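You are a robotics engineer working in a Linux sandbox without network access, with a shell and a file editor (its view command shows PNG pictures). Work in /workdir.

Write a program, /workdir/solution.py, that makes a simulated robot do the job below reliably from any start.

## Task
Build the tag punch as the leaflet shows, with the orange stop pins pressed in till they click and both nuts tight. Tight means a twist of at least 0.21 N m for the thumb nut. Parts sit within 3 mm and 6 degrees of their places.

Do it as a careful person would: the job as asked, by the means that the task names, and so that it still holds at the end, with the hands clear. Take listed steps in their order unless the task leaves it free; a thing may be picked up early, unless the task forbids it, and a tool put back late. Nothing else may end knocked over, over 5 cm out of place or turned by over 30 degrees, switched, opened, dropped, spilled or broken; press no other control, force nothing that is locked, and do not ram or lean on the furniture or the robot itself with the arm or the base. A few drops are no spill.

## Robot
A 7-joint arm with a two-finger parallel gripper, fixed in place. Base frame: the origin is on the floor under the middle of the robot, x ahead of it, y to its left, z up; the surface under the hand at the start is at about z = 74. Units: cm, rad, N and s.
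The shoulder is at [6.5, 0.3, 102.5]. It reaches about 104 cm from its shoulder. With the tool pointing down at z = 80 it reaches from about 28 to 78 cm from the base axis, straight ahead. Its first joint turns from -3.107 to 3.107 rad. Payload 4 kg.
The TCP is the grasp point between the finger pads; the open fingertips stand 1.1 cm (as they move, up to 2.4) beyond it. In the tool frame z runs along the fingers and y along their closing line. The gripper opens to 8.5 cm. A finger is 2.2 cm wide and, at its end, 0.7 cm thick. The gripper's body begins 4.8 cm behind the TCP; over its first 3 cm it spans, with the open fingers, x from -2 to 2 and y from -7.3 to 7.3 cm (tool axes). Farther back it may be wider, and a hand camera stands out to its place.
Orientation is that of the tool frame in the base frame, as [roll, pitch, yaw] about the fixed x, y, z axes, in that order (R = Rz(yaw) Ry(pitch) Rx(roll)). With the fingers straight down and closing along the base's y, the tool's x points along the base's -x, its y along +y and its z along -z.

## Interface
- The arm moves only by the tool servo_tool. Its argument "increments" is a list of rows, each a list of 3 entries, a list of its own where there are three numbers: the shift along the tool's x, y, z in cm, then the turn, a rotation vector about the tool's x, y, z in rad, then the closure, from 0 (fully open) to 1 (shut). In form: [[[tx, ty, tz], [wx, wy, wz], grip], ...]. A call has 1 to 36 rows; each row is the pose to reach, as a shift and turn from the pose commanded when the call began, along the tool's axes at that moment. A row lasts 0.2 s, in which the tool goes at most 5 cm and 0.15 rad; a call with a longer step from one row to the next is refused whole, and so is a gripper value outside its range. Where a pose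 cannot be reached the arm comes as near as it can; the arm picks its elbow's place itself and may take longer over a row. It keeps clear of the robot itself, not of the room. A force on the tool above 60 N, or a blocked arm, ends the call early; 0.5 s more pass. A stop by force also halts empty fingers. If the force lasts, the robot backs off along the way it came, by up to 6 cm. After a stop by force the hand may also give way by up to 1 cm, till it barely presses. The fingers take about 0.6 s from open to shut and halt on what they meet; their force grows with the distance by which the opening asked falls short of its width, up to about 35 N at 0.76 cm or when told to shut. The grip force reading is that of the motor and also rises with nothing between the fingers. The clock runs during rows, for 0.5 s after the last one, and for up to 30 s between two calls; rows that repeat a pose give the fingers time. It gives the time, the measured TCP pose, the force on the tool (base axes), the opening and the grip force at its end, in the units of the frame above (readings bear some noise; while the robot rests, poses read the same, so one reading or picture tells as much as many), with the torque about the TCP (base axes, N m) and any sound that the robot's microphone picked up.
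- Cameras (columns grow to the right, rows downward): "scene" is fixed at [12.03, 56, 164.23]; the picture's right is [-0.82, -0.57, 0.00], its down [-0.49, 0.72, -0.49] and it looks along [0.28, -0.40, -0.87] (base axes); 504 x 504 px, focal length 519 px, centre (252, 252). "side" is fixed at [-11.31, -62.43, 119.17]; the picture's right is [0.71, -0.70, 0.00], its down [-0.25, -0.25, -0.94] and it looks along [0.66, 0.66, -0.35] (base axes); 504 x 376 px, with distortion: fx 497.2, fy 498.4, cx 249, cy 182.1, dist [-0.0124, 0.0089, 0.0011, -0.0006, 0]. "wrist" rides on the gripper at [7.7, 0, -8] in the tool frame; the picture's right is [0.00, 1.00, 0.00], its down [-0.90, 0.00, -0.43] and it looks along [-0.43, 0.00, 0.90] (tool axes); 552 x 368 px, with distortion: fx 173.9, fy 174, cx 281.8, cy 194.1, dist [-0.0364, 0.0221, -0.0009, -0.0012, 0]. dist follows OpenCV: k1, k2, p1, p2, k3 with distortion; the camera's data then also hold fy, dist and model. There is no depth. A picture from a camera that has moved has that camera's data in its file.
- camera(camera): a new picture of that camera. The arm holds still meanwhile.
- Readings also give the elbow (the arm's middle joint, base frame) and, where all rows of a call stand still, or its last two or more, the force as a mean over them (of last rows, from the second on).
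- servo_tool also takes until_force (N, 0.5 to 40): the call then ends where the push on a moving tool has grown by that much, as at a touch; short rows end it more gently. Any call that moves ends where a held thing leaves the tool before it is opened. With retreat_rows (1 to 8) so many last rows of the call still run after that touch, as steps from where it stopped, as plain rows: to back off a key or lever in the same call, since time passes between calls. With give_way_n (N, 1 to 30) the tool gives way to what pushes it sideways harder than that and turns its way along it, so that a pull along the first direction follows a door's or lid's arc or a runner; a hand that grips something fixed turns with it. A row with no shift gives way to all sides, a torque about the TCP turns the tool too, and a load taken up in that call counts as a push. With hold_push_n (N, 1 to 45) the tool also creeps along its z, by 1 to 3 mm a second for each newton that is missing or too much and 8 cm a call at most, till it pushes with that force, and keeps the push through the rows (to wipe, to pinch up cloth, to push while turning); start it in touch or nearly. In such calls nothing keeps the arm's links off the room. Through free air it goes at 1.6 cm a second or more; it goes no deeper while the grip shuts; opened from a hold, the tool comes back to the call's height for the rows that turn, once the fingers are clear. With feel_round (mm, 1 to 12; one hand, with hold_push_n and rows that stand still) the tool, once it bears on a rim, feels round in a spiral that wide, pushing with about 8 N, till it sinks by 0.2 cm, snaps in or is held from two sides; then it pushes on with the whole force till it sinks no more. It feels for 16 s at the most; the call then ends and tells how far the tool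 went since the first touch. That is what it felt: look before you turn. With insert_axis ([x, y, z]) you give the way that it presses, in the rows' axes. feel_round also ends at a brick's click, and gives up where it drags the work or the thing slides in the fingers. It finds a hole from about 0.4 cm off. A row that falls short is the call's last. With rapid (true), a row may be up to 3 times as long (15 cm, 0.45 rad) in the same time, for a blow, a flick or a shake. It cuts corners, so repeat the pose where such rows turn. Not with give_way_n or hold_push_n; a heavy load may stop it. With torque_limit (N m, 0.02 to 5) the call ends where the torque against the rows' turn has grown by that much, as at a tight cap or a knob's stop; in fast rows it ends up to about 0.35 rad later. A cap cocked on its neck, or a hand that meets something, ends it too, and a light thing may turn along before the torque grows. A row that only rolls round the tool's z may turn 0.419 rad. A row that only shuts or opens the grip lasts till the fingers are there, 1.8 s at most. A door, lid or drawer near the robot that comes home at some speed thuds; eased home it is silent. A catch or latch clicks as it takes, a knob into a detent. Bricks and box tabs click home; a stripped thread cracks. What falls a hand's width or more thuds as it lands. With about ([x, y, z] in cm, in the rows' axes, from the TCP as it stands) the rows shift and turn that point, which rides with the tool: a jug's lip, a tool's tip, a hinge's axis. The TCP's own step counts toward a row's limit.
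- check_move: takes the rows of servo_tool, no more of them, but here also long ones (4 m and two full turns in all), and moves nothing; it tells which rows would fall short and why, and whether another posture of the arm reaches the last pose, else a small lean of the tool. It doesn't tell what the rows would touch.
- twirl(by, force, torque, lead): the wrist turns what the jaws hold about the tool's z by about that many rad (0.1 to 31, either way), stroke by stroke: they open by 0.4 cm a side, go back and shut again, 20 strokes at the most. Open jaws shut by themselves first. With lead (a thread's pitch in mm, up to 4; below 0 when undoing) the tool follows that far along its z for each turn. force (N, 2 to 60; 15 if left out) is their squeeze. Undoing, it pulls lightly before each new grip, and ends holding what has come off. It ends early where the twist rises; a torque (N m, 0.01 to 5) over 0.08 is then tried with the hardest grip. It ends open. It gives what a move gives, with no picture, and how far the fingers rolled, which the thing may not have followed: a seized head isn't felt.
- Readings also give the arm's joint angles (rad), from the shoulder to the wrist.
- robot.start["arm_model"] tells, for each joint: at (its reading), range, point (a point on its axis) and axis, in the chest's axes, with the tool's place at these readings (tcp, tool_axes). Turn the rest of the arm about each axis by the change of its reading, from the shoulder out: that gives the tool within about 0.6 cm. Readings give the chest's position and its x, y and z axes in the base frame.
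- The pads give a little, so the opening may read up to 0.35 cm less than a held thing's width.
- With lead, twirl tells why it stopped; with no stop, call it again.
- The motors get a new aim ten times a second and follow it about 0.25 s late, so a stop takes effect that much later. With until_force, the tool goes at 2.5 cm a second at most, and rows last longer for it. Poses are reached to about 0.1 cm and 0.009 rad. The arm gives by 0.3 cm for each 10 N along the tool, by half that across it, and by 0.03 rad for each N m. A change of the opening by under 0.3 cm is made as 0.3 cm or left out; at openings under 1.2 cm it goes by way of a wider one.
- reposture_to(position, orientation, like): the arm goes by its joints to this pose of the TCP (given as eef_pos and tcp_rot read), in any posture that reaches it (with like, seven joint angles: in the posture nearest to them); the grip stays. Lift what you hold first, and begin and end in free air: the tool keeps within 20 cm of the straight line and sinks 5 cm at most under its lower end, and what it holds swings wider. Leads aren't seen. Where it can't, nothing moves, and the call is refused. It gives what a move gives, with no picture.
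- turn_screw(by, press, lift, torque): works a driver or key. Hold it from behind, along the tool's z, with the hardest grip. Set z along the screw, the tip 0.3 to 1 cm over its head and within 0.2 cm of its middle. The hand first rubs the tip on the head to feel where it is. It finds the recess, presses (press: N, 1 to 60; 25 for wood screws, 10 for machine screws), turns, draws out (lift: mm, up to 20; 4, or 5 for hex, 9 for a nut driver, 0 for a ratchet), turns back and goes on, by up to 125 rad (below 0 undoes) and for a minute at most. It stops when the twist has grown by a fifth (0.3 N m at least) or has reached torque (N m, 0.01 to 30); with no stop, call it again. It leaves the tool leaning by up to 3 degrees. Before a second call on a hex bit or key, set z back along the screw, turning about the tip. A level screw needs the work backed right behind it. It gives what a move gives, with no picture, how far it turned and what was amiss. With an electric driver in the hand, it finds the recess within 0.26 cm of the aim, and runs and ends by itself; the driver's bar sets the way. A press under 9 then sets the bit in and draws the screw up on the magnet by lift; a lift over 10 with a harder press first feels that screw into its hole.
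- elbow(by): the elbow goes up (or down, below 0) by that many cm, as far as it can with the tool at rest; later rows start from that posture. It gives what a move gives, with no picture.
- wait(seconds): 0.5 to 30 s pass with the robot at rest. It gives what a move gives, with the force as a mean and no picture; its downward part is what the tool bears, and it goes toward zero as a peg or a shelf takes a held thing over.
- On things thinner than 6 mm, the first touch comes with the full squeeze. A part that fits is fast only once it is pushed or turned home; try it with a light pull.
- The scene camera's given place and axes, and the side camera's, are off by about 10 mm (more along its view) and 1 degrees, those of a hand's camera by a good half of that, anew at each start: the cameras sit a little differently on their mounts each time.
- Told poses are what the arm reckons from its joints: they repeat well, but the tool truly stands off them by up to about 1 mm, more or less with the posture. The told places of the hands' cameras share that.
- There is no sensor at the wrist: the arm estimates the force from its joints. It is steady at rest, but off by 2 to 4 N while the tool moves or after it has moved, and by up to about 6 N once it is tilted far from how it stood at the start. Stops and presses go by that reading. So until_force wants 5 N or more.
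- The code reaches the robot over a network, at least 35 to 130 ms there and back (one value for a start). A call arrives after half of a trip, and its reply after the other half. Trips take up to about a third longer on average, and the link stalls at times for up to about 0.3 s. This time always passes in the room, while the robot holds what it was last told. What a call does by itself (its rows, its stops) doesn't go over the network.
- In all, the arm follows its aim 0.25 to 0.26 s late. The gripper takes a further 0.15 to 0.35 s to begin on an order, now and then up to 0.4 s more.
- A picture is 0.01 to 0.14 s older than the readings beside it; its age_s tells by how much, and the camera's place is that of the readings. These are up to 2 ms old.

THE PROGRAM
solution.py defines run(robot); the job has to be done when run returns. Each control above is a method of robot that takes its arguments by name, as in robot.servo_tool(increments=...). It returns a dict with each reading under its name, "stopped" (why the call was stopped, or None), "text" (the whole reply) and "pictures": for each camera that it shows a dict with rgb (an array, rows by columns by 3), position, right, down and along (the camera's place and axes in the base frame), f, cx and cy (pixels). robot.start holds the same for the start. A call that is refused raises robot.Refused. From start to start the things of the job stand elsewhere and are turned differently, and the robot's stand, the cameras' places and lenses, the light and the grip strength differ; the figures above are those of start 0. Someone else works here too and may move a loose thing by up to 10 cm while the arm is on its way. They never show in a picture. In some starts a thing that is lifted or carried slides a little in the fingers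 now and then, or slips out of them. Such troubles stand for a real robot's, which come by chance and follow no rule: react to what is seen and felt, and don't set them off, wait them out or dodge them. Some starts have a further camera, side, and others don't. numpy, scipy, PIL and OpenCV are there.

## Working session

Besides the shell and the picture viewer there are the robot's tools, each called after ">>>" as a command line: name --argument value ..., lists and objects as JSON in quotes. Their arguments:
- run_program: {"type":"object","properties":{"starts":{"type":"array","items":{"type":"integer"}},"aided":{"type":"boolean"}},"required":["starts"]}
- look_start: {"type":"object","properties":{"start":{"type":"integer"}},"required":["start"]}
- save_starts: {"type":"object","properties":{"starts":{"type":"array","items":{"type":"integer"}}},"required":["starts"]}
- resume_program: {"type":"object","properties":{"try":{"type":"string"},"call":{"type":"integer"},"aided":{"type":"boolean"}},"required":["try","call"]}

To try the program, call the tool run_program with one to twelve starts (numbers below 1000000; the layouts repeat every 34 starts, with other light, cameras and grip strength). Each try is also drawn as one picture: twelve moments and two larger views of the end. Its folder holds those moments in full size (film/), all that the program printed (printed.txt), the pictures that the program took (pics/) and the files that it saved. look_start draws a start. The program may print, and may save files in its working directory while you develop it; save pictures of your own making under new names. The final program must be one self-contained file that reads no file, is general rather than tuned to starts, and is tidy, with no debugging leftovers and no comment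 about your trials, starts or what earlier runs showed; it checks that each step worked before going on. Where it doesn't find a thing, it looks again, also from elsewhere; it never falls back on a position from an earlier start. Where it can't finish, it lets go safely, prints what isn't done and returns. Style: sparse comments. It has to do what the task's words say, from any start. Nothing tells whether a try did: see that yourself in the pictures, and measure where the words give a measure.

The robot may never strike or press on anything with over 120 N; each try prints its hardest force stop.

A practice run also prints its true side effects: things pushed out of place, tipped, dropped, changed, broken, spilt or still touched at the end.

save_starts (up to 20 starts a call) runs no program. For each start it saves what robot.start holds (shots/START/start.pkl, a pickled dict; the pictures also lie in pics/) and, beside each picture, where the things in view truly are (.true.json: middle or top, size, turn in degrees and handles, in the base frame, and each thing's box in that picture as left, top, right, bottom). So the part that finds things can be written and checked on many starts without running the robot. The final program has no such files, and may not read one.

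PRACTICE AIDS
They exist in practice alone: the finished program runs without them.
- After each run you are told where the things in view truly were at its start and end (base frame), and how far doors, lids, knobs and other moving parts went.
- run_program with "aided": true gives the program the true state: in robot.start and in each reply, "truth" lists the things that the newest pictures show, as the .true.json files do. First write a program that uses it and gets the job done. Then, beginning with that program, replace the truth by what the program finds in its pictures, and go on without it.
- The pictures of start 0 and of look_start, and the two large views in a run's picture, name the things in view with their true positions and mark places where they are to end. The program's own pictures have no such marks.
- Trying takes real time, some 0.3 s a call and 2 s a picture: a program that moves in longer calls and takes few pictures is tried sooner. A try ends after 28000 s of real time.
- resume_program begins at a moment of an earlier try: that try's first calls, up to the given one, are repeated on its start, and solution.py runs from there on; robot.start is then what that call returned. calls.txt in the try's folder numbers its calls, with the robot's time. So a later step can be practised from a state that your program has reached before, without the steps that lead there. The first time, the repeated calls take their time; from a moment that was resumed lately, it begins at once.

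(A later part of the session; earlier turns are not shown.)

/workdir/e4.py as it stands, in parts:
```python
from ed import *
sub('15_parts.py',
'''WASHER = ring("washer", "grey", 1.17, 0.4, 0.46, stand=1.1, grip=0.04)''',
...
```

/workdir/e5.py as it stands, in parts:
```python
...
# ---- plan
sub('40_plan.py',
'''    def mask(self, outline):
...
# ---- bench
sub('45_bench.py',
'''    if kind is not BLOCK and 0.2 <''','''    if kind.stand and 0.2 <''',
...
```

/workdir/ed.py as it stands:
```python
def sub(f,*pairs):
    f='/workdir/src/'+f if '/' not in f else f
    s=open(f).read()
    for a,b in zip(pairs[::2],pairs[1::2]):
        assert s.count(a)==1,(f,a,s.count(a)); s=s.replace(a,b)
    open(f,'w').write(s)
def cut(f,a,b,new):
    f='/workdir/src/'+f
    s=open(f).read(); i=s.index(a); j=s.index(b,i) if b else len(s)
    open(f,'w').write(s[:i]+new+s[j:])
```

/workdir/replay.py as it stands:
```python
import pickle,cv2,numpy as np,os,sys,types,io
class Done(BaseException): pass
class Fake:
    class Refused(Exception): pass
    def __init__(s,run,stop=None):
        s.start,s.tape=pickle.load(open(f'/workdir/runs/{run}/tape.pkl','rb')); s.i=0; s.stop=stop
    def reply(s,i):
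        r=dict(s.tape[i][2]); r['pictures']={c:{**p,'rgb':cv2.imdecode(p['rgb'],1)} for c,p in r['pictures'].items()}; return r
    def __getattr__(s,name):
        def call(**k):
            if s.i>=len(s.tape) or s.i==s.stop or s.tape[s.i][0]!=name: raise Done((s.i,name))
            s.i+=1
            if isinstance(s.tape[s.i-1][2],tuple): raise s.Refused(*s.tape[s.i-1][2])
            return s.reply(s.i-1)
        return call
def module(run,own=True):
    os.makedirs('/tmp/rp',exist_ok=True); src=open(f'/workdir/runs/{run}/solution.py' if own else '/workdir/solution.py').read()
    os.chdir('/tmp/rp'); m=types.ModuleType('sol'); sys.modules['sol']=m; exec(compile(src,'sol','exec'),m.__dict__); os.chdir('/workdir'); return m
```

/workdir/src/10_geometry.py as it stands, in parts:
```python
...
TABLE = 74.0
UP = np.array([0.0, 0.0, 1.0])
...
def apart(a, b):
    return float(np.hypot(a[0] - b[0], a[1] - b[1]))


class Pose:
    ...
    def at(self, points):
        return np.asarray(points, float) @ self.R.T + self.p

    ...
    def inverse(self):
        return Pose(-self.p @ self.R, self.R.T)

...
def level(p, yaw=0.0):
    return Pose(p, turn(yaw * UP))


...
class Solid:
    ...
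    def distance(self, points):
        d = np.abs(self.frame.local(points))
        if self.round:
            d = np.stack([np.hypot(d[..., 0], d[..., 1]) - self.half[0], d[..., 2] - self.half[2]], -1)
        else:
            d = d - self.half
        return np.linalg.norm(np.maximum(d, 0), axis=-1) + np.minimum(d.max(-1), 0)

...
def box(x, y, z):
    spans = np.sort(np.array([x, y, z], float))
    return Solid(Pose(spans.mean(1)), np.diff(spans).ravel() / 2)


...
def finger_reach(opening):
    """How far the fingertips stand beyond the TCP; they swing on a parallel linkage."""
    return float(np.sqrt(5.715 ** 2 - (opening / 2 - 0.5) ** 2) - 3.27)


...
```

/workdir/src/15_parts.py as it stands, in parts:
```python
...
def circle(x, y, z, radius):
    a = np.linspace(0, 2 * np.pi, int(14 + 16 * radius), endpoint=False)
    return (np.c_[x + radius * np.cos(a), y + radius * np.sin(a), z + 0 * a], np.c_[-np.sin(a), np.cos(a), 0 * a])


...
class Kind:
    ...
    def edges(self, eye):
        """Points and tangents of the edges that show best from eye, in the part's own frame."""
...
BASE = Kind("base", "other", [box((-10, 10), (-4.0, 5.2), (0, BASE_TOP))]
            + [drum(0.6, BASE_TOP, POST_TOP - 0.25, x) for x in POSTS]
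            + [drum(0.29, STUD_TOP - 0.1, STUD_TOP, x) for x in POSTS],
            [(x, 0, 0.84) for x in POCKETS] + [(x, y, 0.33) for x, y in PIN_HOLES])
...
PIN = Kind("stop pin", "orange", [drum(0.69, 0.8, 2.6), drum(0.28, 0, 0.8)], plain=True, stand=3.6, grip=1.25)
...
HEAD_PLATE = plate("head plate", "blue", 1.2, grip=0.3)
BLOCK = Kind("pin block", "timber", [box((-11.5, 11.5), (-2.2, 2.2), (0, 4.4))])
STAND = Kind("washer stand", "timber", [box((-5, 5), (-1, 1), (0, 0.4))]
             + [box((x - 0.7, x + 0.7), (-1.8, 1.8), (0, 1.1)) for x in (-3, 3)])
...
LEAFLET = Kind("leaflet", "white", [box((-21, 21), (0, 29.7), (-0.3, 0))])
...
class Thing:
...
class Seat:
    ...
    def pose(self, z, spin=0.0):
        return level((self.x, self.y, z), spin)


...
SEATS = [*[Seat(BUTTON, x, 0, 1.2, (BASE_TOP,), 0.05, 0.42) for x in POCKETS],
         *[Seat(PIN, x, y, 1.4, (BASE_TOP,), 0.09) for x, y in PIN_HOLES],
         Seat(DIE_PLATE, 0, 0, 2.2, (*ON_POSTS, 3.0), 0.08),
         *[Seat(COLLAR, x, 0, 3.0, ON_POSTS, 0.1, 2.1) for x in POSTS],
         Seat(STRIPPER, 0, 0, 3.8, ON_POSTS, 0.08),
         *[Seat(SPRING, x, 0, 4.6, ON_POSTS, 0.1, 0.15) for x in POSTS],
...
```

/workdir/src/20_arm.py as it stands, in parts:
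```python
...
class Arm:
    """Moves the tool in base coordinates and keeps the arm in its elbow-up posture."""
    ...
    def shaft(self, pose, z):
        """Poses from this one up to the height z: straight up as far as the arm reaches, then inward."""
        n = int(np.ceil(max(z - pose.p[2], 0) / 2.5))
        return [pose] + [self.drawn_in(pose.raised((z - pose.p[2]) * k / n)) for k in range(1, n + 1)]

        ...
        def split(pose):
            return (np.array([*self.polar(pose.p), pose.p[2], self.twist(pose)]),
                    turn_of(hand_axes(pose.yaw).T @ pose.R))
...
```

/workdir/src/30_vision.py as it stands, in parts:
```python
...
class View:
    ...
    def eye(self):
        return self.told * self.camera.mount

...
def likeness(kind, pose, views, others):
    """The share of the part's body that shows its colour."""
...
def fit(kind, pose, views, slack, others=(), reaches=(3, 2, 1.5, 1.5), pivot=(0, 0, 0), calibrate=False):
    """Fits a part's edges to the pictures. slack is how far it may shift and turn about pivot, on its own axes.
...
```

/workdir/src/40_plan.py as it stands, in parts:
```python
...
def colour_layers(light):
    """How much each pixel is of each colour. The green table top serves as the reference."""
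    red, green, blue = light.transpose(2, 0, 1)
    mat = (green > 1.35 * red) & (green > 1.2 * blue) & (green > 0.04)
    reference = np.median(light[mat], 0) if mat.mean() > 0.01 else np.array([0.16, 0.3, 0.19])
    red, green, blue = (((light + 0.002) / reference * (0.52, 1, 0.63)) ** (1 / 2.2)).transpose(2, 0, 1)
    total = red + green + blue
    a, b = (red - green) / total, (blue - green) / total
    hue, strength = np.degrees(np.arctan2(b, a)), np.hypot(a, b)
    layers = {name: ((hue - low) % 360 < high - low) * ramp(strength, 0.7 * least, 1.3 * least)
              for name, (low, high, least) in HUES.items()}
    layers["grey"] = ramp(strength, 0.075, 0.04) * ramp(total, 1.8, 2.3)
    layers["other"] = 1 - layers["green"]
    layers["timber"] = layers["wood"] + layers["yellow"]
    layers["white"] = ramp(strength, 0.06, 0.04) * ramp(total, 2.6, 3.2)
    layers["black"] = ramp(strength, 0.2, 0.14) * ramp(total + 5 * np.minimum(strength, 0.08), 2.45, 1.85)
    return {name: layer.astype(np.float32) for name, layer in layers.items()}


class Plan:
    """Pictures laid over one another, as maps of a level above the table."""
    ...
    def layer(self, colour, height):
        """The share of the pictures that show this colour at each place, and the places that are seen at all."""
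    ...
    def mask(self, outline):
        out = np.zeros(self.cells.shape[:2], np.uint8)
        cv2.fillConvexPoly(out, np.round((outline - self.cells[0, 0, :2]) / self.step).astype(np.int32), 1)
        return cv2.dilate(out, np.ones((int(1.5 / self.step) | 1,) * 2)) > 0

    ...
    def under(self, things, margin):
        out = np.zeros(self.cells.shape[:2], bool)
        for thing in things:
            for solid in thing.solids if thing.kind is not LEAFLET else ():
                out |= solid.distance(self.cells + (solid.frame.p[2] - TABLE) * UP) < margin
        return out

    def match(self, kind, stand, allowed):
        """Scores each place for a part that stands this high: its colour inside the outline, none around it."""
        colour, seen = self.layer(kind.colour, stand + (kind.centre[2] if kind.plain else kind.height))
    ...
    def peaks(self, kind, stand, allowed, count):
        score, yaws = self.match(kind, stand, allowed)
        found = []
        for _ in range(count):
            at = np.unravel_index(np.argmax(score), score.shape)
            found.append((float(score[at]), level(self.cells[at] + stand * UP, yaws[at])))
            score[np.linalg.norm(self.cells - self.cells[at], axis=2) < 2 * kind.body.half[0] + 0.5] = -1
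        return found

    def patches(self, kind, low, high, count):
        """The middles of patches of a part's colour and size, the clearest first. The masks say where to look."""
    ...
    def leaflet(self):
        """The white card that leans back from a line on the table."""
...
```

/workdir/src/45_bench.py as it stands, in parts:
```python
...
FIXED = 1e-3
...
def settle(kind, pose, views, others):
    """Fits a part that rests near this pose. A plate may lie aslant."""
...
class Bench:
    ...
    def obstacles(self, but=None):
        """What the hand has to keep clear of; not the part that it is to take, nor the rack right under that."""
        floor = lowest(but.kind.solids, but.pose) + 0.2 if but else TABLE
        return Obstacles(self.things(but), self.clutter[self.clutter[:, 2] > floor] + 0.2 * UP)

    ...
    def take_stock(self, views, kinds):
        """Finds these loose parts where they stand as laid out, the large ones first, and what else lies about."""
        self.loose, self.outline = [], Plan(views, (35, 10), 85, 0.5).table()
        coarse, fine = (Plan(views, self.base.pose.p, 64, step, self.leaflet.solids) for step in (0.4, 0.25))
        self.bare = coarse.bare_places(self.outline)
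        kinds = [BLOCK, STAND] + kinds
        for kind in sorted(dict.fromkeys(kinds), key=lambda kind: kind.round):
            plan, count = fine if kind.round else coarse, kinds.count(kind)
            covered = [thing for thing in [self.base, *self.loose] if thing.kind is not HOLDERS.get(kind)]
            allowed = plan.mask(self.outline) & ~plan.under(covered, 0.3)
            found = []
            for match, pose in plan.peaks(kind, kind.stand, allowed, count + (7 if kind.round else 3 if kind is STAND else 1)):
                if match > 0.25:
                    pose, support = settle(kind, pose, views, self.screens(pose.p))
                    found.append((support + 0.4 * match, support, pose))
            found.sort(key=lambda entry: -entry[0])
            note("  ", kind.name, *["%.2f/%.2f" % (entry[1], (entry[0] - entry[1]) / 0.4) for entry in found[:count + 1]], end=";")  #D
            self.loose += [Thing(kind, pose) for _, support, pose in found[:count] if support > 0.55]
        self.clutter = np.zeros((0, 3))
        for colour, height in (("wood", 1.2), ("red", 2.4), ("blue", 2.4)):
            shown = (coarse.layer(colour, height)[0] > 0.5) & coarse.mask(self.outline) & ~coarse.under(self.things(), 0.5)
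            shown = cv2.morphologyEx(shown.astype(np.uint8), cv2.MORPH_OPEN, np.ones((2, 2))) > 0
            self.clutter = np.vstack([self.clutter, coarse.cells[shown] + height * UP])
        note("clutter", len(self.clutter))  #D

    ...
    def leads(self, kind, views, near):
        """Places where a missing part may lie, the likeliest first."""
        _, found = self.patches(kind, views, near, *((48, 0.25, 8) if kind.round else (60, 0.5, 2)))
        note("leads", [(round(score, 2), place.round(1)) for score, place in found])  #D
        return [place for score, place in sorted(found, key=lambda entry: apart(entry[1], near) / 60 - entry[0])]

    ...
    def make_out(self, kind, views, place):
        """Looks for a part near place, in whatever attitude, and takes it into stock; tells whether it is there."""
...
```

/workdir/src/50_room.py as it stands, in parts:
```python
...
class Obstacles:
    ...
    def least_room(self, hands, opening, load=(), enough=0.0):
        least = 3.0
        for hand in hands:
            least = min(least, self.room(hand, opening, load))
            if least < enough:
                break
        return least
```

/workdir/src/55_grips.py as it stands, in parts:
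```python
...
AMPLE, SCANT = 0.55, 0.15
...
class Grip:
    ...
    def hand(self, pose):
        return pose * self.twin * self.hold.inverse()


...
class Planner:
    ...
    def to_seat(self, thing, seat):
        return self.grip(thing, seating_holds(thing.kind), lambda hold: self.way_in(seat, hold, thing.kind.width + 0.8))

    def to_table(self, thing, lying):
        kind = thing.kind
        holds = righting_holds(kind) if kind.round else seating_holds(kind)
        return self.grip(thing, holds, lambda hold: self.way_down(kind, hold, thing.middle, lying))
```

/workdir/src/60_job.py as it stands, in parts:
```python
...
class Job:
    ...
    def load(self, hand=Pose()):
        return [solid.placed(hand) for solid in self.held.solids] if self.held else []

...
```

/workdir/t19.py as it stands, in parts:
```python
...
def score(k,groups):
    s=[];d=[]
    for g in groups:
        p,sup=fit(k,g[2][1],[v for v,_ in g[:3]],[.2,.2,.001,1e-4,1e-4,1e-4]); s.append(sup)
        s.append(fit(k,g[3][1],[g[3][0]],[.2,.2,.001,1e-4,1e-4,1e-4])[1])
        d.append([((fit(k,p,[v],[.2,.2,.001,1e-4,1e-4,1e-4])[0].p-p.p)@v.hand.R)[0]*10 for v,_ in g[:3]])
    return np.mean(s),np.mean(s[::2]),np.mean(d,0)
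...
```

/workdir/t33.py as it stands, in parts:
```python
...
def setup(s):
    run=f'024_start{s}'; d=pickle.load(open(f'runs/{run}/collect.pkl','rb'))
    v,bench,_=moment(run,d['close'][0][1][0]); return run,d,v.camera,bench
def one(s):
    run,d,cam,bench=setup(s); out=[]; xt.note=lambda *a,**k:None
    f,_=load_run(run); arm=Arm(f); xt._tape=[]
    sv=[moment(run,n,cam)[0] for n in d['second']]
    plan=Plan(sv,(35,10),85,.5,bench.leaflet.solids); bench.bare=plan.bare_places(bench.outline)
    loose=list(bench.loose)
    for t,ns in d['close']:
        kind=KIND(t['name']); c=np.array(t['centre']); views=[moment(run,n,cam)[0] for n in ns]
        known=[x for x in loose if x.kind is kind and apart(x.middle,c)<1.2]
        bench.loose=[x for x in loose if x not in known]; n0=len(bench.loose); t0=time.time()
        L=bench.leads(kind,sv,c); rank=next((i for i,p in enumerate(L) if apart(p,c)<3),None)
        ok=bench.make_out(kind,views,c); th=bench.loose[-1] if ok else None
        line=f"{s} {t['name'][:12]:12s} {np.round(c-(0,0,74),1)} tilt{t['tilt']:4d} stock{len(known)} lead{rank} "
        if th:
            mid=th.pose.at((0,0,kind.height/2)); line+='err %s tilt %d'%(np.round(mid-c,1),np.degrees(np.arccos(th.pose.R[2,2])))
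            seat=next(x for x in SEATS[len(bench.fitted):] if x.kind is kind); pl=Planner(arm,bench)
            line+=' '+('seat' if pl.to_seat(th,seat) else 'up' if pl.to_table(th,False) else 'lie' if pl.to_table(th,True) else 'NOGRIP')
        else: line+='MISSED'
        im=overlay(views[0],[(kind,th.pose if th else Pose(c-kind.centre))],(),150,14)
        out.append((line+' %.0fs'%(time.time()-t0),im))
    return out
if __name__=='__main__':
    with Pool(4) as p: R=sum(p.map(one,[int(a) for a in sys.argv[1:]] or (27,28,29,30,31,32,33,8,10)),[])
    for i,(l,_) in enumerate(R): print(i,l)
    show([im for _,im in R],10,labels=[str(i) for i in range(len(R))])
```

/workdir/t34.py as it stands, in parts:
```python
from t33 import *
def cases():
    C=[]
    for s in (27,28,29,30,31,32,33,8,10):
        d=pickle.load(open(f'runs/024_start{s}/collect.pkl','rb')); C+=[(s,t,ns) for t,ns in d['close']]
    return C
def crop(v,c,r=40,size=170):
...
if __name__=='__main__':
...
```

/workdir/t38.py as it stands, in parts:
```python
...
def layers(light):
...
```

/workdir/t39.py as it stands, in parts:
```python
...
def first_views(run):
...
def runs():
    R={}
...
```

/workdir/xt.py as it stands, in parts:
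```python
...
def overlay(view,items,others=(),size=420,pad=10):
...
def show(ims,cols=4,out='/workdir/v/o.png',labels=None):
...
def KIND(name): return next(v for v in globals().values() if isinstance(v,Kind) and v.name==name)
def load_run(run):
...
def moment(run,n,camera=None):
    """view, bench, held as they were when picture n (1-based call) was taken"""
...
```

```bash
cd /workdir; cat > t41.py <<'E'
from t39 import *
R=runs(); ims=[]
for s in (12,24,30,31):
    f,cam,V,close=first_views(R[s]); v,b,_=moment(R[s],sorted(load_run(R[s])[1])[16]); cam.mount=v.camera.mount
    pins=[t for t in b.loose if t.kind is PIN]; c=pins[0].middle
    plan=Plan(V,c,26,.4,b.leaflet.solids)
    for col in ('timber','wood'):
        BLOCK.colour=col
        g=plan.layer(col,4.4)[0]; im=cv2.cvtColor((np.clip(g,0,1)*255).astype(np.uint8),cv2.COLOR_GRAY2BGR)
        sc,p=plan.peaks(BLOCK,0,True,1)[0]
        q=p.at([(x,y,0) for x,y in ((11.5,2.2),(-11.5,2.2),(-11.5,-2.2),(11.5,-2.2))])
        cv2.polylines(im,[np.round((q[:,:2]-plan.cells[0,0,:2])/.4).astype(np.int32)],True,(0,0,255),1)
        p2,sup=settle(BLOCK,p,V,()); print(s,col,sc,sup)
        ims.append(cv2.resize(im[::-1],None,fx=2,fy=2))
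    ims.append(overlay(max(V,key=lambda v:len(v.edges(BLOCK,p2,())[0])/np.linalg.norm(v.eye.p-p2.p)),[(BLOCK,p2)],(),260,25))
show(ims,6)
E
python3 t41.py
```

```text
12 timber 0.5094886422157288 0.30544747081712065
12 wood 0.6901799440383911 0.8603603603603603
24 timber 0.4835660755634308 0.8547918683446273
24 wood 0.7831093668937683 0.8547918683446273
30 timber 0.4933529496192932 0.23444976076555024
30 wood 0.7623646855354309 0.8565853658536585
31 timber 0.46519139409065247 0.19167473378509198
31 wood 0.6303722262382507 0.868231046931408
```

View /workdir/v/o.png

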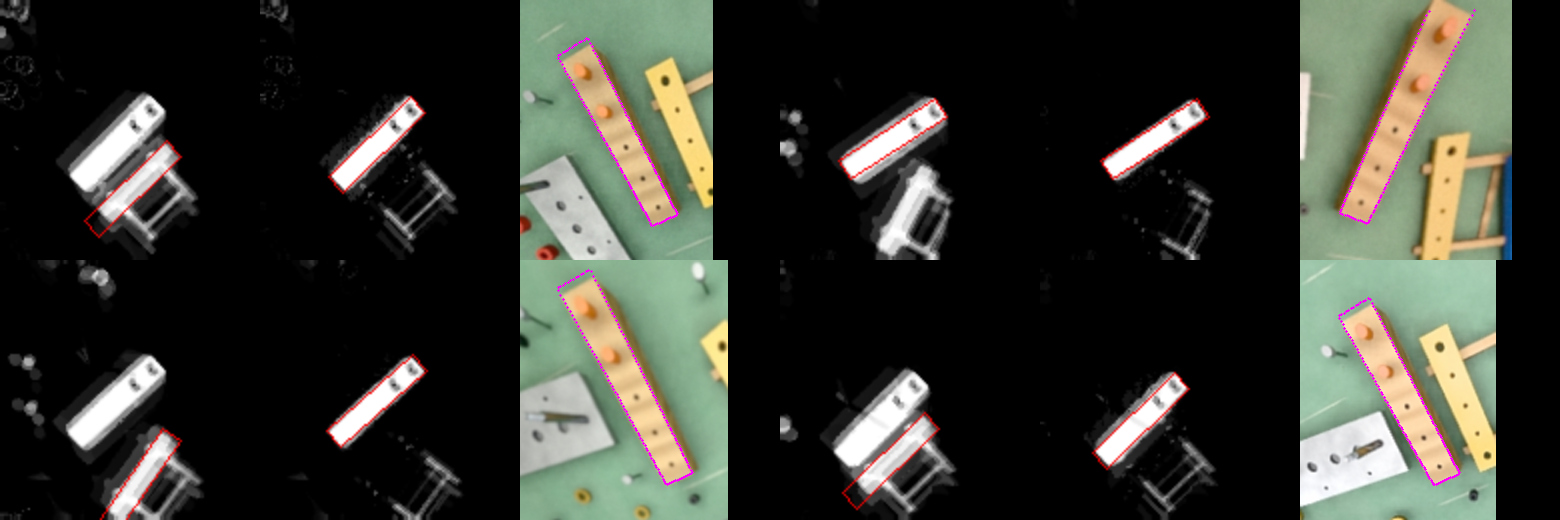

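```bash
cd /workdir; cat > e6.py <<'E'
from ed import *
sub('15_parts.py','box((-11.5, 11.5), (-2.2, 2.2)','box((-11.1, 11.1), (-2.2, 2.2)')
sub('40_plan.py','''layers["wood"] + layers["yellow"]''','''layers["wood"] + 0.5 * layers["yellow"]''',
'''            found.append((float(score[at]), level(self.cells[at] + stand * UP, yaws[at])))
            score[np.linalg.norm(self.cells - self.cells[at], axis=2) < 2 * kind.body.half[0] + 0.5] = -1
''','''            pose = level(self.cells[at] + stand * UP, yaws[at])
            found.append((float(score[at]), pose))
            score[self.under([Thing(kind, pose)], kind.width / 2 + 0.5)] = -1
''',
'''            for solid in thing.solids if thing.kind is not LEAFLET else ():
                out |= solid.distance(self.cells + (solid.frame.p[2] - TABLE) * UP) < margin
''','''            for solid in thing.solids if thing.kind is not LEAFLET else ():
                column, row = (solid.frame.p - self.cells[0, 0])[:2] / self.step
                n = (np.linalg.norm(solid.half) + margin) / self.step + 2
                near = np.s_[max(int(row - n), 0):max(int(row + n), 0), max(int(column - n), 0):max(int(column + n), 0)]
                out[near] |= solid.distance(self.cells[near] + (solid.frame.p[2] - TABLE) * UP) < margin
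''')
sub('45_bench.py','''count + (7 if kind.round else 3 if kind is STAND else 1)''','''count + (7 if kind.round else 1 if kind.stand else 3)''')
E
python3 e6.py; time python3 t40.py | cut -c1-150; cat > t42.py <<'E'
from t39 import *
def bench_of(s):
    d=pickle.load(open(f'v/bench{s}.pkl','rb')); b=Bench()
    b.base=Thing(BASE,Pose(*d['base'])); b.leaflet=Thing(LEAFLET,Pose(*d['leaflet'])); b.loose=[Thing(KIND(k),Pose(*p)) for k,p in d['loose']]
    b.clutter,b.bare,b.outline=d['clutter'],d['bare'],d['outline']
    arm=Arm(types.SimpleNamespace(start=d['start'])); return b,arm
def one(s):
    b,arm=bench_of(s); pl=Planner(arm,b); out=f'{s}:'; t0=time.time()
    for seat in SEATS:
        kind=seat.kind
        things=sorted((t for t in b.loose if t.kind is kind),key=lambda t:apart(t.middle,b.base.middle))
        th=g=None
        for th in things:
            g=pl.to_seat(th,seat)
            if g: break
        if not g:
            out+=f' [{kind.name} '+('missing' if th is None else 'VIA TABLE' if pl.to_table(th,False) else 'NOGRIP')+']'
        else:
            h=g.hand(th.pose); tip=g.hold.inverse().at((0,0,finger_reach(kind.width))); lean=np.arcsin(g.hold.R[0,2])
            room=min(b.obstacles(th).least_room(arm.shaft(h,TABLE+18),g.opening),b.obstacles(th).room(h,kind.width)+.25)
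            dz=tip[2]-kind.grip-1.1*abs(np.sin(lean))
            if abs(lean)>.05 or room<AMPLE or abs(tip[0])>1 or dz>.1 or g.opening-kind.width<1: out+=' [%s l%.1f x%.1f z%.1f gap%.2f room%.2f]'%(kind.name.split()[0 if not kind.round else -1],lean,tip[0],dz,(g.opening-kind.width)/2,room)
        if th: b.loose.remove(th)
        b.fitted.append(Thing(kind,seat.pose(seat.z)))
    return out+' t%.0f'%(time.time()-t0)
if __name__=='__main__':
    S=[int(a) for a in sys.argv[1:]] or sorted(runs())
    with Pool(2) as p:
        for l in p.imap(one,S): print(l)
E
time python3 t42.py
```

```text
1 n22 worst 0.11 die button t19 pin block 0.92/0.59 0.26/0.28 washer stand 0.78/0.44 0.42/0.33 washer 0.89/0.90 0.89/0.90 0.42/0.80
3 n22 worst 0.15 washer t17 pin block 0.96/0.67 0.08/0.27 washer stand 0.80/0.45 0.28/0.53 washer 0.77/0.89 0.70/0.90 0.42/0.55
5 n22 worst 0.14 die button t17 pin block 0.97/0.61 0.08/0.29 washer stand 0.83/0.51 0.26/0.54 washer 0.83/0.82 0.80/0.85 0.37/0.42
7 n22 worst 0.14 rubber spring t17 pin block 0.95/0.68 0.11/0.31 washer stand 0.84/0.53 0.32/0.53 washer 0.83/0.82 0.76/0.82 0.45/0.43
8 n22 worst 0.17 punch plate t18 pin block 0.95/0.66 0.08/0.29 washer stand 0.81/0.49 0.28/0.53 washer 0.77/0.86 0.71/0.84 0.35/0.50
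9 n22 worst 0.17 spacer collar t18 pin block 0.94/0.64 0.08/0.26 washer stand 0.66/0.50 0.34/0.44 washer 0.84/0.86 0.65/0.85 0.34/0.51
10 n22 worst 0.16 rubber spring t16 pin block 0.95/0.62 0.11/0.27 washer stand 0.81/0.51 0.35/0.40 washer 0.78/0.80 0.69/0.84 0.43/0.82
11 n22 worst 0.13 hole punch t17 pin block 0.98/0.64 washer stand 0.85/0.50 0.37/0.37 washer 0.86/0.81 0.78/0.82 0.31/0.53
12 n22 worst 0.18 die plate t18 pin block 0.97/0.59 0.28/0.25 washer stand 0.79/0.50 0.33/0.43 washer 0.91/0.83 0.87/0.86 0.43/0.57
14 n22 worst 0.20 spacer collar t17 pin block 0.94/0.78 0.58/0.27 washer stand 0.79/0.53 0.39/0.41 washer 0.82/0.84 0.75/0.82 0.35/0.59
15 n22 worst 0.21 spacer collar t17 pin block 0.98/0.59 washer stand 0.81/0.50 0.31/0.39 washer 0.90/0.87 0.90/0.83 0.18/0.65
17 n22 worst 0.17 spacer collar t16 pin block 0.94/0.76 0.22/0.25 washer stand 0.80/0.54 0.28/0.31 washer 0.85/0.85 0.80/0.84 0.44/0.52
20 n21 worst 19.79 hole punch t15 pin block 0.96/0.70 0.11/0.30 washer stand 0.78/0.54 0.32/0.53 washer 0.88/0.81 0.84/0.77 0.37/0.57
21 n22 worst 0.15 washer t16 pin block 0.96/0.69 0.10/0.31 washer stand 0.79/0.49 0.29/0.51 washer 0.89/0.77 0.73/0.85 0.38/0.73
22 n22 worst 0.13 head plate t15 pin block 0.92/0.64 0.11/0.30 washer stand 0.82/0.52 0.34/0.42 washer 0.86/0.88 0.83/0.87 0.29/0.61
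24 n22 worst 0.24 hole punch t17 pin block 0.93/0.63 0.29/0.25 washer stand 0.81/0.49 0.36/0.41 washer 0.70/0.83 0.67/0.85 0.21/0.78
27 n22 worst 0.14 rubber spring t16 pin block 0.94/0.74 0.25/0.26 washer stand 0.82/0.54 0.34/0.53 washer 0.88/0.84 0.87/0.83 0.33/0.58
28 n22 worst 0.13 punch plate t17 pin block 0.98/0.70 0.11/0.28 washer stand 0.80/0.51 0.28/0.54 washer 0.98/0.90 0.88/0.87 0.32/0.51
29 n22 worst 0.20 hole punch t17 pin block 0.95/0.69 0.23/0.29 washer stand 0.70/0.45 0.37/0.44 washer 0.94/0.91 0.90/0.89 0.27/0.64
30 n22 worst 0.18 die button t17 pin block 0.96/0.63 0.24/0.25 washer stand 0.78/0.50 0.31/0.53 washer 0.78/0.85 0.58/0.86 0.36/0.76
31 n22 worst 0.13 punch plate t18 pin block 0.97/0.54 0.30/0.25 washer stand 0.77/0.47 0.34/0.39 washer 0.93/0.89 0.88/0.90 0.42/0.63
32 n22 worst 0.17 washer t19 pin block 0.96/0.74 0.07/0.29 washer stand 0.72/0.43 0.35/0.37 washer 0.87/0.91 0.77/0.90 0.37/0.44
33 n22 worst 0.24 washer t18 pin block 0.91/0.58 0.08/0.30 washer stand 0.73/0.48 0.31/0.47 washer 0.64/0.87 0.59/0.90 0.38/0.50
1: t7
3: [button l0.1 x0.2 z-0.0 gap0.70 room1.82] [collar l0.1 x0.2 z-0.0 gap0.70 room1.23] [spring l0.4 x0.5 z-0.0 gap0.70 room1.61] [head l0.0 x0.0 z0.3 gap0.70 room1.14] [washer l0.1 x0.2 z0.0 gap0.70 room0.72] [washer l0.2 x0.4 z0.0 gap0.70 room0.72] [nut l0.6 x0.5 z-0.0 gap0.70 room1.37] t5
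5: [washer l0.1 x0.2 z0.0 gap0.70 room0.56] [washer l0.3 x0.5 z0.0 gap0.70 room0.58] [nut l0.1 x0.2 z0.0 gap0.70 room1.45] t5
7: [pin l0.1 x0.2 z0.0 gap0.70 room0.91] [head l0.3 x0.5 z0.0 gap0.70 room1.58] [washer l0.2 x0.4 z0.0 gap0.70 room0.74] [nut l0.6 x0.5 z-0.0 gap0.70 room1.13] t6
8: [die l0.1 x0.2 z0.0 gap0.70 room1.80] [punch l0.4 x0.5 z-0.0 gap0.70 room2.66] [washer l0.1 x0.2 z0.0 gap0.70 room0.56] [washer l0.1 x0.2 z0.0 gap0.70 room0.65] t6
9: t6
10: [die l0.1 x0.2 z0.0 gap0.70 room1.81] [stripper l0.0 x1.5 z-0.0 gap0.70 room0.71] [spring l0.5 x0.5 z0.0 gap0.70 room1.58] [punch l0.3 x0.5 z-0.0 gap0.70 room2.56] [punch l0.1 x0.2 z-0.0 gap0.70 room2.63] [head l0.1 x0.2 z0.0 gap0.70 room0.81] [washer l0.2 x0.4 z0.0 gap0.70 room0.72] [washer l0.2 x0.4 z0.0 gap0.70 room0.73] t5
11: [punch l0.2 x0.4 z-0.0 gap0.70 room2.61] [washer l0.1 x0.2 z0.0 gap0.70 room0.63] [washer l0.2 x0.4 z0.0 gap0.70 room0.65] t6
12: [punch l0.1 x0.2 z0.0 gap0.70 room2.57] t6
14: t6
15: [button l-0.1 x-0.2 z-0.0 gap0.70 room1.83] t6
17: [collar l0.5 x0.5 z0.0 gap0.70 room1.18] [punch l0.1 x0.2 z0.0 gap0.70 room2.57] [washer l0.2 x0.4 z0.0 gap0.70 room0.68] [washer l0.3 x0.5 z0.3 gap0.70 room0.60] t5
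20: [hole punch missing] [washer l0.1 x0.2 z0.0 gap0.70 room0.65] t6
21: [collar l0.3 x0.5 z-0.0 gap0.70 room0.61] [punch l0.2 x0.4 z-0.0 gap0.70 room2.69] [punch l0.3 x0.5 z-0.0 gap0.70 room3.00] [head l0.1 x-2.8 z0.0 gap0.70 room0.67] [washer l0.1 x0.2 z0.3 gap0.70 room0.70] [washer l0.2 x0.4 z0.0 gap0.70 room0.68] t6
22: [pin l0.1 x0.2 z0.0 gap0.70 room0.90] [nut l0.3 x0.5 z-0.0 gap0.70 room1.44] t6
24: [washer l0.1 x0.2 z0.0 gap0.70 room0.72] [washer l0.2 x0.4 z0.0 gap0.70 room0.73] [nut l0.4 x0.5 z0.0 gap0.70 room1.42] t6
27: [nut l0.3 x0.5 z-0.0 gap0.70 room1.44] t6
28: t6
29: [button l-0.1 x-0.2 z-0.0 gap0.70 room0.70] [button l-0.1 x-0.2 z-0.0 gap0.70 room1.83] t6
30: [spring l0.1 x0.2 z-0.0 gap0.70 room1.14] [punch l0.2 x0.4 z-0.0 gap0.70 room2.56] [head l0.1 x0.2 z0.0 gap0.70 room1.60] [washer l0.1 x0.2 z0.0 gap0.70 room0.64] [washer l0.2 x0.4 z0.0 gap0.70 room0.66] [nut l0.1 x0.2 z0.0 gap0.70 room1.45] t5
31: [collar l0.1 x0.2 z-0.0 gap0.70 room1.25] t5
32: [spring l-0.1 x-0.2 z-0.0 gap0.70 room0.59] [washer l0.1 x0.2 z0.0 gap0.70 room0.69] t6
33: [punch l0.2 x0.4 z-0.0 gap0.70 room2.58] [punch l0.1 x0.2 z-0.0 gap0.70 room1.92] [washer l0.1 x0.2 z0.0 gap0.70 room0.66] [washer l0.3 x0.5 z0.0 gap0.70 room0.58] t6
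real	3m23.374s
user	6m31.280s
sys	0m1.047s

real	1m6.460s
user	2m9.891s
sys	0m0.378s
```

```bash
cd /workdir; python3 - <<'E'
from ed import *
sub('/workdir/t33.py','''    loose=list(bench.loose)
''','''    rest=[x.kind for x in SEATS[len(bench.fitted):]]; bench.take_stock(sv,rest); loose=list(bench.loose)
''','with Pool(4)','with Pool(2)','''    for i,(l,_) in enumerate(R): print(i,l)''','''    for i,(l,_) in enumerate(R):
        if not ('stock1' in l and ' seat' in l and 'tilt 0' in l): print(i,l)''')
E
time python3 t33.py
```

```text
1 27 die button   [38.2 29.8  0.8] tilt  90 stock1 lead0 err [-0.1 -0.1  0. ] tilt 89 up 7s
3 27 die button   [25.1 38.3  0.8] tilt  90 stock0 lead0 err [-0.1 -0.  -0. ] tilt 89 up 7s
5 27 hole punch   [38.5 38.2  2.7] tilt  84 stock0 leadNone MISSED 4s
6 27 washer       [31.7 47.5 10.1] tilt   6 stock0 leadNone MISSED 2s
7 27 spacer colla [42.3 36.   2.6] tilt   0 stock0 lead0 err [-0. -0. -0.] tilt 5 seat 4s
9 27 thumb nut    [20.4 45.4  0.3] tilt  -1 stock0 leadNone MISSED 2s
11 28 hole punch   [55.6 45.3  0.5] tilt  84 stock0 leadNone MISSED 5s
12 28 hole punch   [42.3 31.8  3.2] tilt  71 stock0 leadNone MISSED 5s
13 28 rubber sprin [34.6 49.   1.4] tilt  90 stock0 lead0 err [-0.  -0.1 -0. ] tilt 86 up 25s
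14 28 rubber sprin [45.1 38.   4.2] tilt   0 stock0 lead0 err [-0.1 -0.1 -0.4] tilt 0 seat 5s
19 29 die button   [34.2 -1.8  0.8] tilt  90 stock0 lead0 err [-0.1  0.1 -0. ] tilt 87 lie 6s
20 29 hole punch   [49.2 -1.5  2.7] tilt  84 stock0 leadNone MISSED 2s
22 29 washer       [54.2 13.9  0.2] tilt   0 stock0 lead0 err [-0.   0.1 -0. ] tilt 0 seat 3s
23 29 spacer colla [46.5 11.1  2.6] tilt   0 stock0 leadNone err [-0.   0.1  0. ] tilt 8 seat 4s
24 29 stop pin     [49.1  5.4  2.8] tilt  -1 stock0 lead0 err [0.4 0.1 0.1] tilt 93 lie 7s
25 30 hole punch   [47.4 39.   0.5] tilt  84 stock0 leadNone MISSED 5s
28 30 die button   [29.7 32.5  0.8] tilt  90 stock0 lead0 err [ 0. -0.  0.] tilt 89 up 5s
30 30 spacer colla [32.5 42.2  0.4] tilt   0 stock0 lead0 err [ 0.1 -0.  -0. ] tilt 0 seat 4s
32 30 rubber sprin [41.  65.9  1.4] tilt  90 stock0 lead0 err [ 0. -0.  0.] tilt 87 up 4s
35 31 hole punch   [29.4 40.   3.2] tilt  99 stock0 leadNone MISSED 2s
38 31 rubber sprin [37.3 46.7  1.4] tilt  90 stock0 lead0 err [-0.  -0.1  0. ] tilt 86 up 9s
40 31 thumb nut    [16.5 56.5  0.8] tilt  -1 stock0 leadNone MISSED 2s
41 32 hole punch   [27.9 61.5  0.5] tilt  84 stock0 lead0 MISSED 5s
43 32 hole punch   [28.8 37.1  0.5] tilt  84 stock0 lead0 MISSED 6s
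44 33 hole punch   [44.1 27.8  0.5] tilt  84 stock0 leadNone MISSED 4s
45 33 hole punch   [26.6 38.9  0.5] tilt  84 stock0 lead0 MISSED 5s
46 33 thumb nut    [40.6 47.4  2.3] tilt  -1 stock0 leadNone MISSED 4s
50 8 washer       [30.2 61.2  0.2] tilt 180 stock0 lead0 err [-0.1  0.  -0. ] tilt 0 seat 4s
52 8 thumb nut    [44.  41.6  3.8] tilt  -1 stock0 lead0 MISSED 4s
53 8 thumb nut    [33.8 53.3  1.3] tilt  -1 stock0 leadNone MISSED 2s
54 10 punch plate  [35.5 62.1  0.6] tilt   1 stock1 lead0 err [ 0.   0.1 -0. ] tilt 1 seat 19s
56 10 hole punch   [41.8 49.4  5.4] tilt  15 stock0 leadNone MISSED 3s
59 10 thumb nut    [45.6 47.4  5.8] tilt  -1 stock0 lead0 MISSED 3s
real	3m54.055s
user	7m3.336s
sys	0m1.507s
```

```bash
cd /workdir; cat > t43.py <<'E'
from t34 import *
import xt
C=cases(); ims=[]
for i in map(int,sys.argv[1:]):
    s,t,ns=C[i]; run,d,cam,bench=setup(s); xt._tape=[]; xt.note=print
    kind=KIND(t['name']); c=np.array(t['centre']); views=[moment(run,n,cam)[0] for n in ns]
    sv=[moment(run,n,cam)[0] for n in d['second']]
    bench.loose=[x for x in bench.loose if not(x.kind is kind and apart(x.middle,c)<3)]
    print(i,t); bench.leads(kind,sv,c)
    tum=xt.tumble; got=[]
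    def T(*a):
        r=tum(*a); got.append(r); print('      fit',fit(kind,r[0],views,[FIXED]*6,a[3],(1.5,))[1],'like',likeness(kind,r[0],views,a[3])); return r
    xt.tumble=T; bench.make_out(kind,views,c); xt.tumble=tum
    p=max(got,key=lambda r:r[1])[0] if got else Pose(c)
    ims+=[overlay(v,[(kind,p)],(),200,14) for v in views]
show(ims,8)
E
python3 t43.py 41 44 25 11
```

```text
41 {'name': 'hole punch', 'centre': [27.9, 61.5, 74.5], 'size': [1.3, 1.3, 4.8], 'yaw': 7.0, 'tilt': 84, 'foot_top_z': [73.6, 75.4]}
leads [(0.83, array([10.6, 73.5, 76.8])), (0.78, array([27.9, 35.8, 74.8])), (0.77, array([ 8.4, 76. , 74.3])), (0.75, array([29.4, 62.2, 75.3])), (0.71, array([ 9.1, 75.5, 74.8])), (0.71, array([10.6, 72.8, 77.3])), (0.7, array([14.2, 72.5, 74.8])), (0.69, array([ 9.9, 74.2, 75.8]))]
      fit 0.4793650793650794 like 0.8546823263168335
   made out 0.79 [29.4 62.5 74.9] -> 0.46 [29.64 62.44 74.72] [0.83 0.53 0.15] True
      fit 0.5901639344262295 like 0.6730360388755798
   made out 0.51 [19.9 54.8 85.4] -> 0.59 [19.41 54.9  85.06] [-0.19  0.98 -0.  ] False
      fit 0.22727272727272727 like 0.21565371751785278
   made out 0.40 [20.2 59.8 87.4] -> 0.20 [20.39 59.38 87.44] [-0.08  0.96 -0.25] False
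44 {'name': 'hole punch', 'centre': [44.1, 27.8, 74.5], 'size': [1.3, 1.3, 4.8], 'yaw': 98.0, 'tilt': 84, 'foot_top_z': [73.5, 75.5]}
leads [(0.81, array([27.6, 40. , 74.8])), (0.76, array([66.6, 48.8, 74.8])), (0.75, array([67.8, 49. , 77.8])), (0.75, array([66.6, 49.6, 74.3])), (0.73, array([66.6, 47.3, 76.3])), (0.72, array([66.4, 48. , 75.3])), (0.67, array([68.8, 50.3, 79.8])), (0.64, array([37.8, 50.6, 88.3]))]
      fit 0.17938931297709923 like 0.650185227394104
   made out 0.64 [36.1 21.9 78.9] -> 0.18 [35.87 22.27 79.  ] [-0.62 -0.64  0.45] False
      fit 0.35148514851485146 like 0.6697939038276672
   made out 0.55 [45.3 29.1 74.9] -> 0.36 [45.3  29.02 75.04] [ 0.8  -0.57  0.19] True
      fit 0.19230769230769232 like 0.6192998886108398
   made out 0.55 [36.1 22.7 79.9] -> 0.19 [35.97 22.53 79.71] [0.26 0.1  0.96] False
25 {'name': 'hole punch', 'centre': [47.4, 39.0, 74.5], 'size': [1.3, 1.3, 4.8], 'yaw': 49.0, 'tilt': 84, 'foot_top_z': [73.5, 75.5]}
leads [(0.91, array([20.2, 73.2, 77.8])), (0.86, array([18.9, 76. , 76.3])), (0.83, array([18.2, 78.5, 74.8])), (0.82, array([73.2, 46. , 77.3])), (0.82, array([18.4, 77. , 75.8])), (0.79, array([19.9, 74. , 77.3])), (0.79, array([42.4, 76.8, 75.8])), (0.79, array([19.4, 75. , 76.8]))]
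      fit 0.43842364532019706 like 0.46820691227912903
   made out 0.28 [47.5 40.3 73.9] -> 0.38 [47.72 40.85 74.58] [ 1.    0.02 -0.06] True
      fit 0.32269503546099293 like 0.32920709252357483
   made out 0.23 [47.5 38.5 73.9] -> 0.12 [47.79 38.67 74.37] [ 1.   -0.05 -0.04] True
      fit 0.26591760299625467 like 0.4956936240196228
   made out 0.20 [45.1 40.2 81.4] -> 0.24 [45.21 40.28 80.31] [ 0.65 -0.74  0.16] True
11 {'name': 'hole punch', 'centre': [55.6, 45.3, 74.5], 'size': [1.3, 1.3, 4.8], 'yaw': 90.0, 'tilt': 84, 'foot_top_z': [73.6, 75.5]}
leads [(0.78, array([81.6, 36.6, 76.8])), (0.77, array([82.6, 38.8, 74.3])), (0.74, array([82.4, 38. , 75.3])), (0.72, array([45.4, 58.8, 74.3])), (0.72, array([80.6, 34.3, 79.8])), (0.71, array([81.4, 35.8, 77.8])), (0.71, array([44.4, 59.3, 76.8])), (0.69, array([45.4, 60.3, 79.3]))]
      fit 0.6018099547511312 like 0.7734624743461609
   made out 0.68 [54.5 46.6 74.9] -> 0.59 [54.78 46.98 74.77] [ 0.45 -0.86 -0.23] True
      fit 0.4942528735632184 like 0.7348660230636597
   made out 0.46 [55.1 47.5 78.4] -> 0.51 [55.17 47.68 78.11] [ 0.27 -0.03  0.96] True
      fit 0.4576271186440678 like 0.4426710605621338
   made out 0.34 [56.3 43.8 73.9] -> 0.09 [56.2  43.64 74.23] [-0.77 -0.62 -0.15] True
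```

View /workdir/v/o.png

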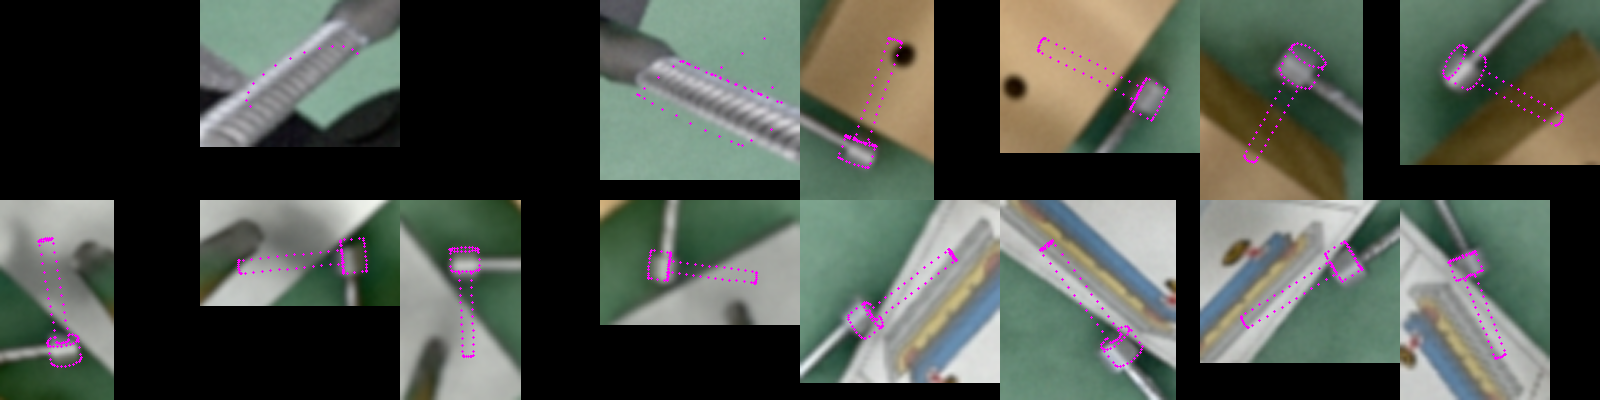

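```bash
cd /workdir; cat > t44.py <<'E'
from t34 import *
import xt
C=cases(); ims=[]
for i in map(int,sys.argv[1:]):
    s,t,ns=C[i]; run,d,cam,bench=setup(s); xt._tape=[]; xt.note=lambda *a,**k:None
    kind=KIND(t['name']); c=np.array(t['centre'])
    sv=[moment(run,n,cam)[0] for n in d['second']]
    plan,found=bench.patches(kind,sv,c,48,.25,8)
    for h in (.5,3):
        g,seen=plan.layer(kind.colour,h); im=cv2.cvtColor((np.clip(g,0,1)*255).astype(np.uint8),cv2.COLOR_GRAY2BGR); im[seen==0]=(90,0,0); im[~plan.mask(bench.outline)]//=3
        for sc,p in found: cv2.circle(im,tuple(np.round((p[:2]-plan.cells[0,0,:2])/.25).astype(int).tolist()),6,(0,0,255),1)
        ims.append(im[::-1].copy())
show(ims,4)
E
python3 t44.py 41 44 25 11
```

```text
(no output)
```

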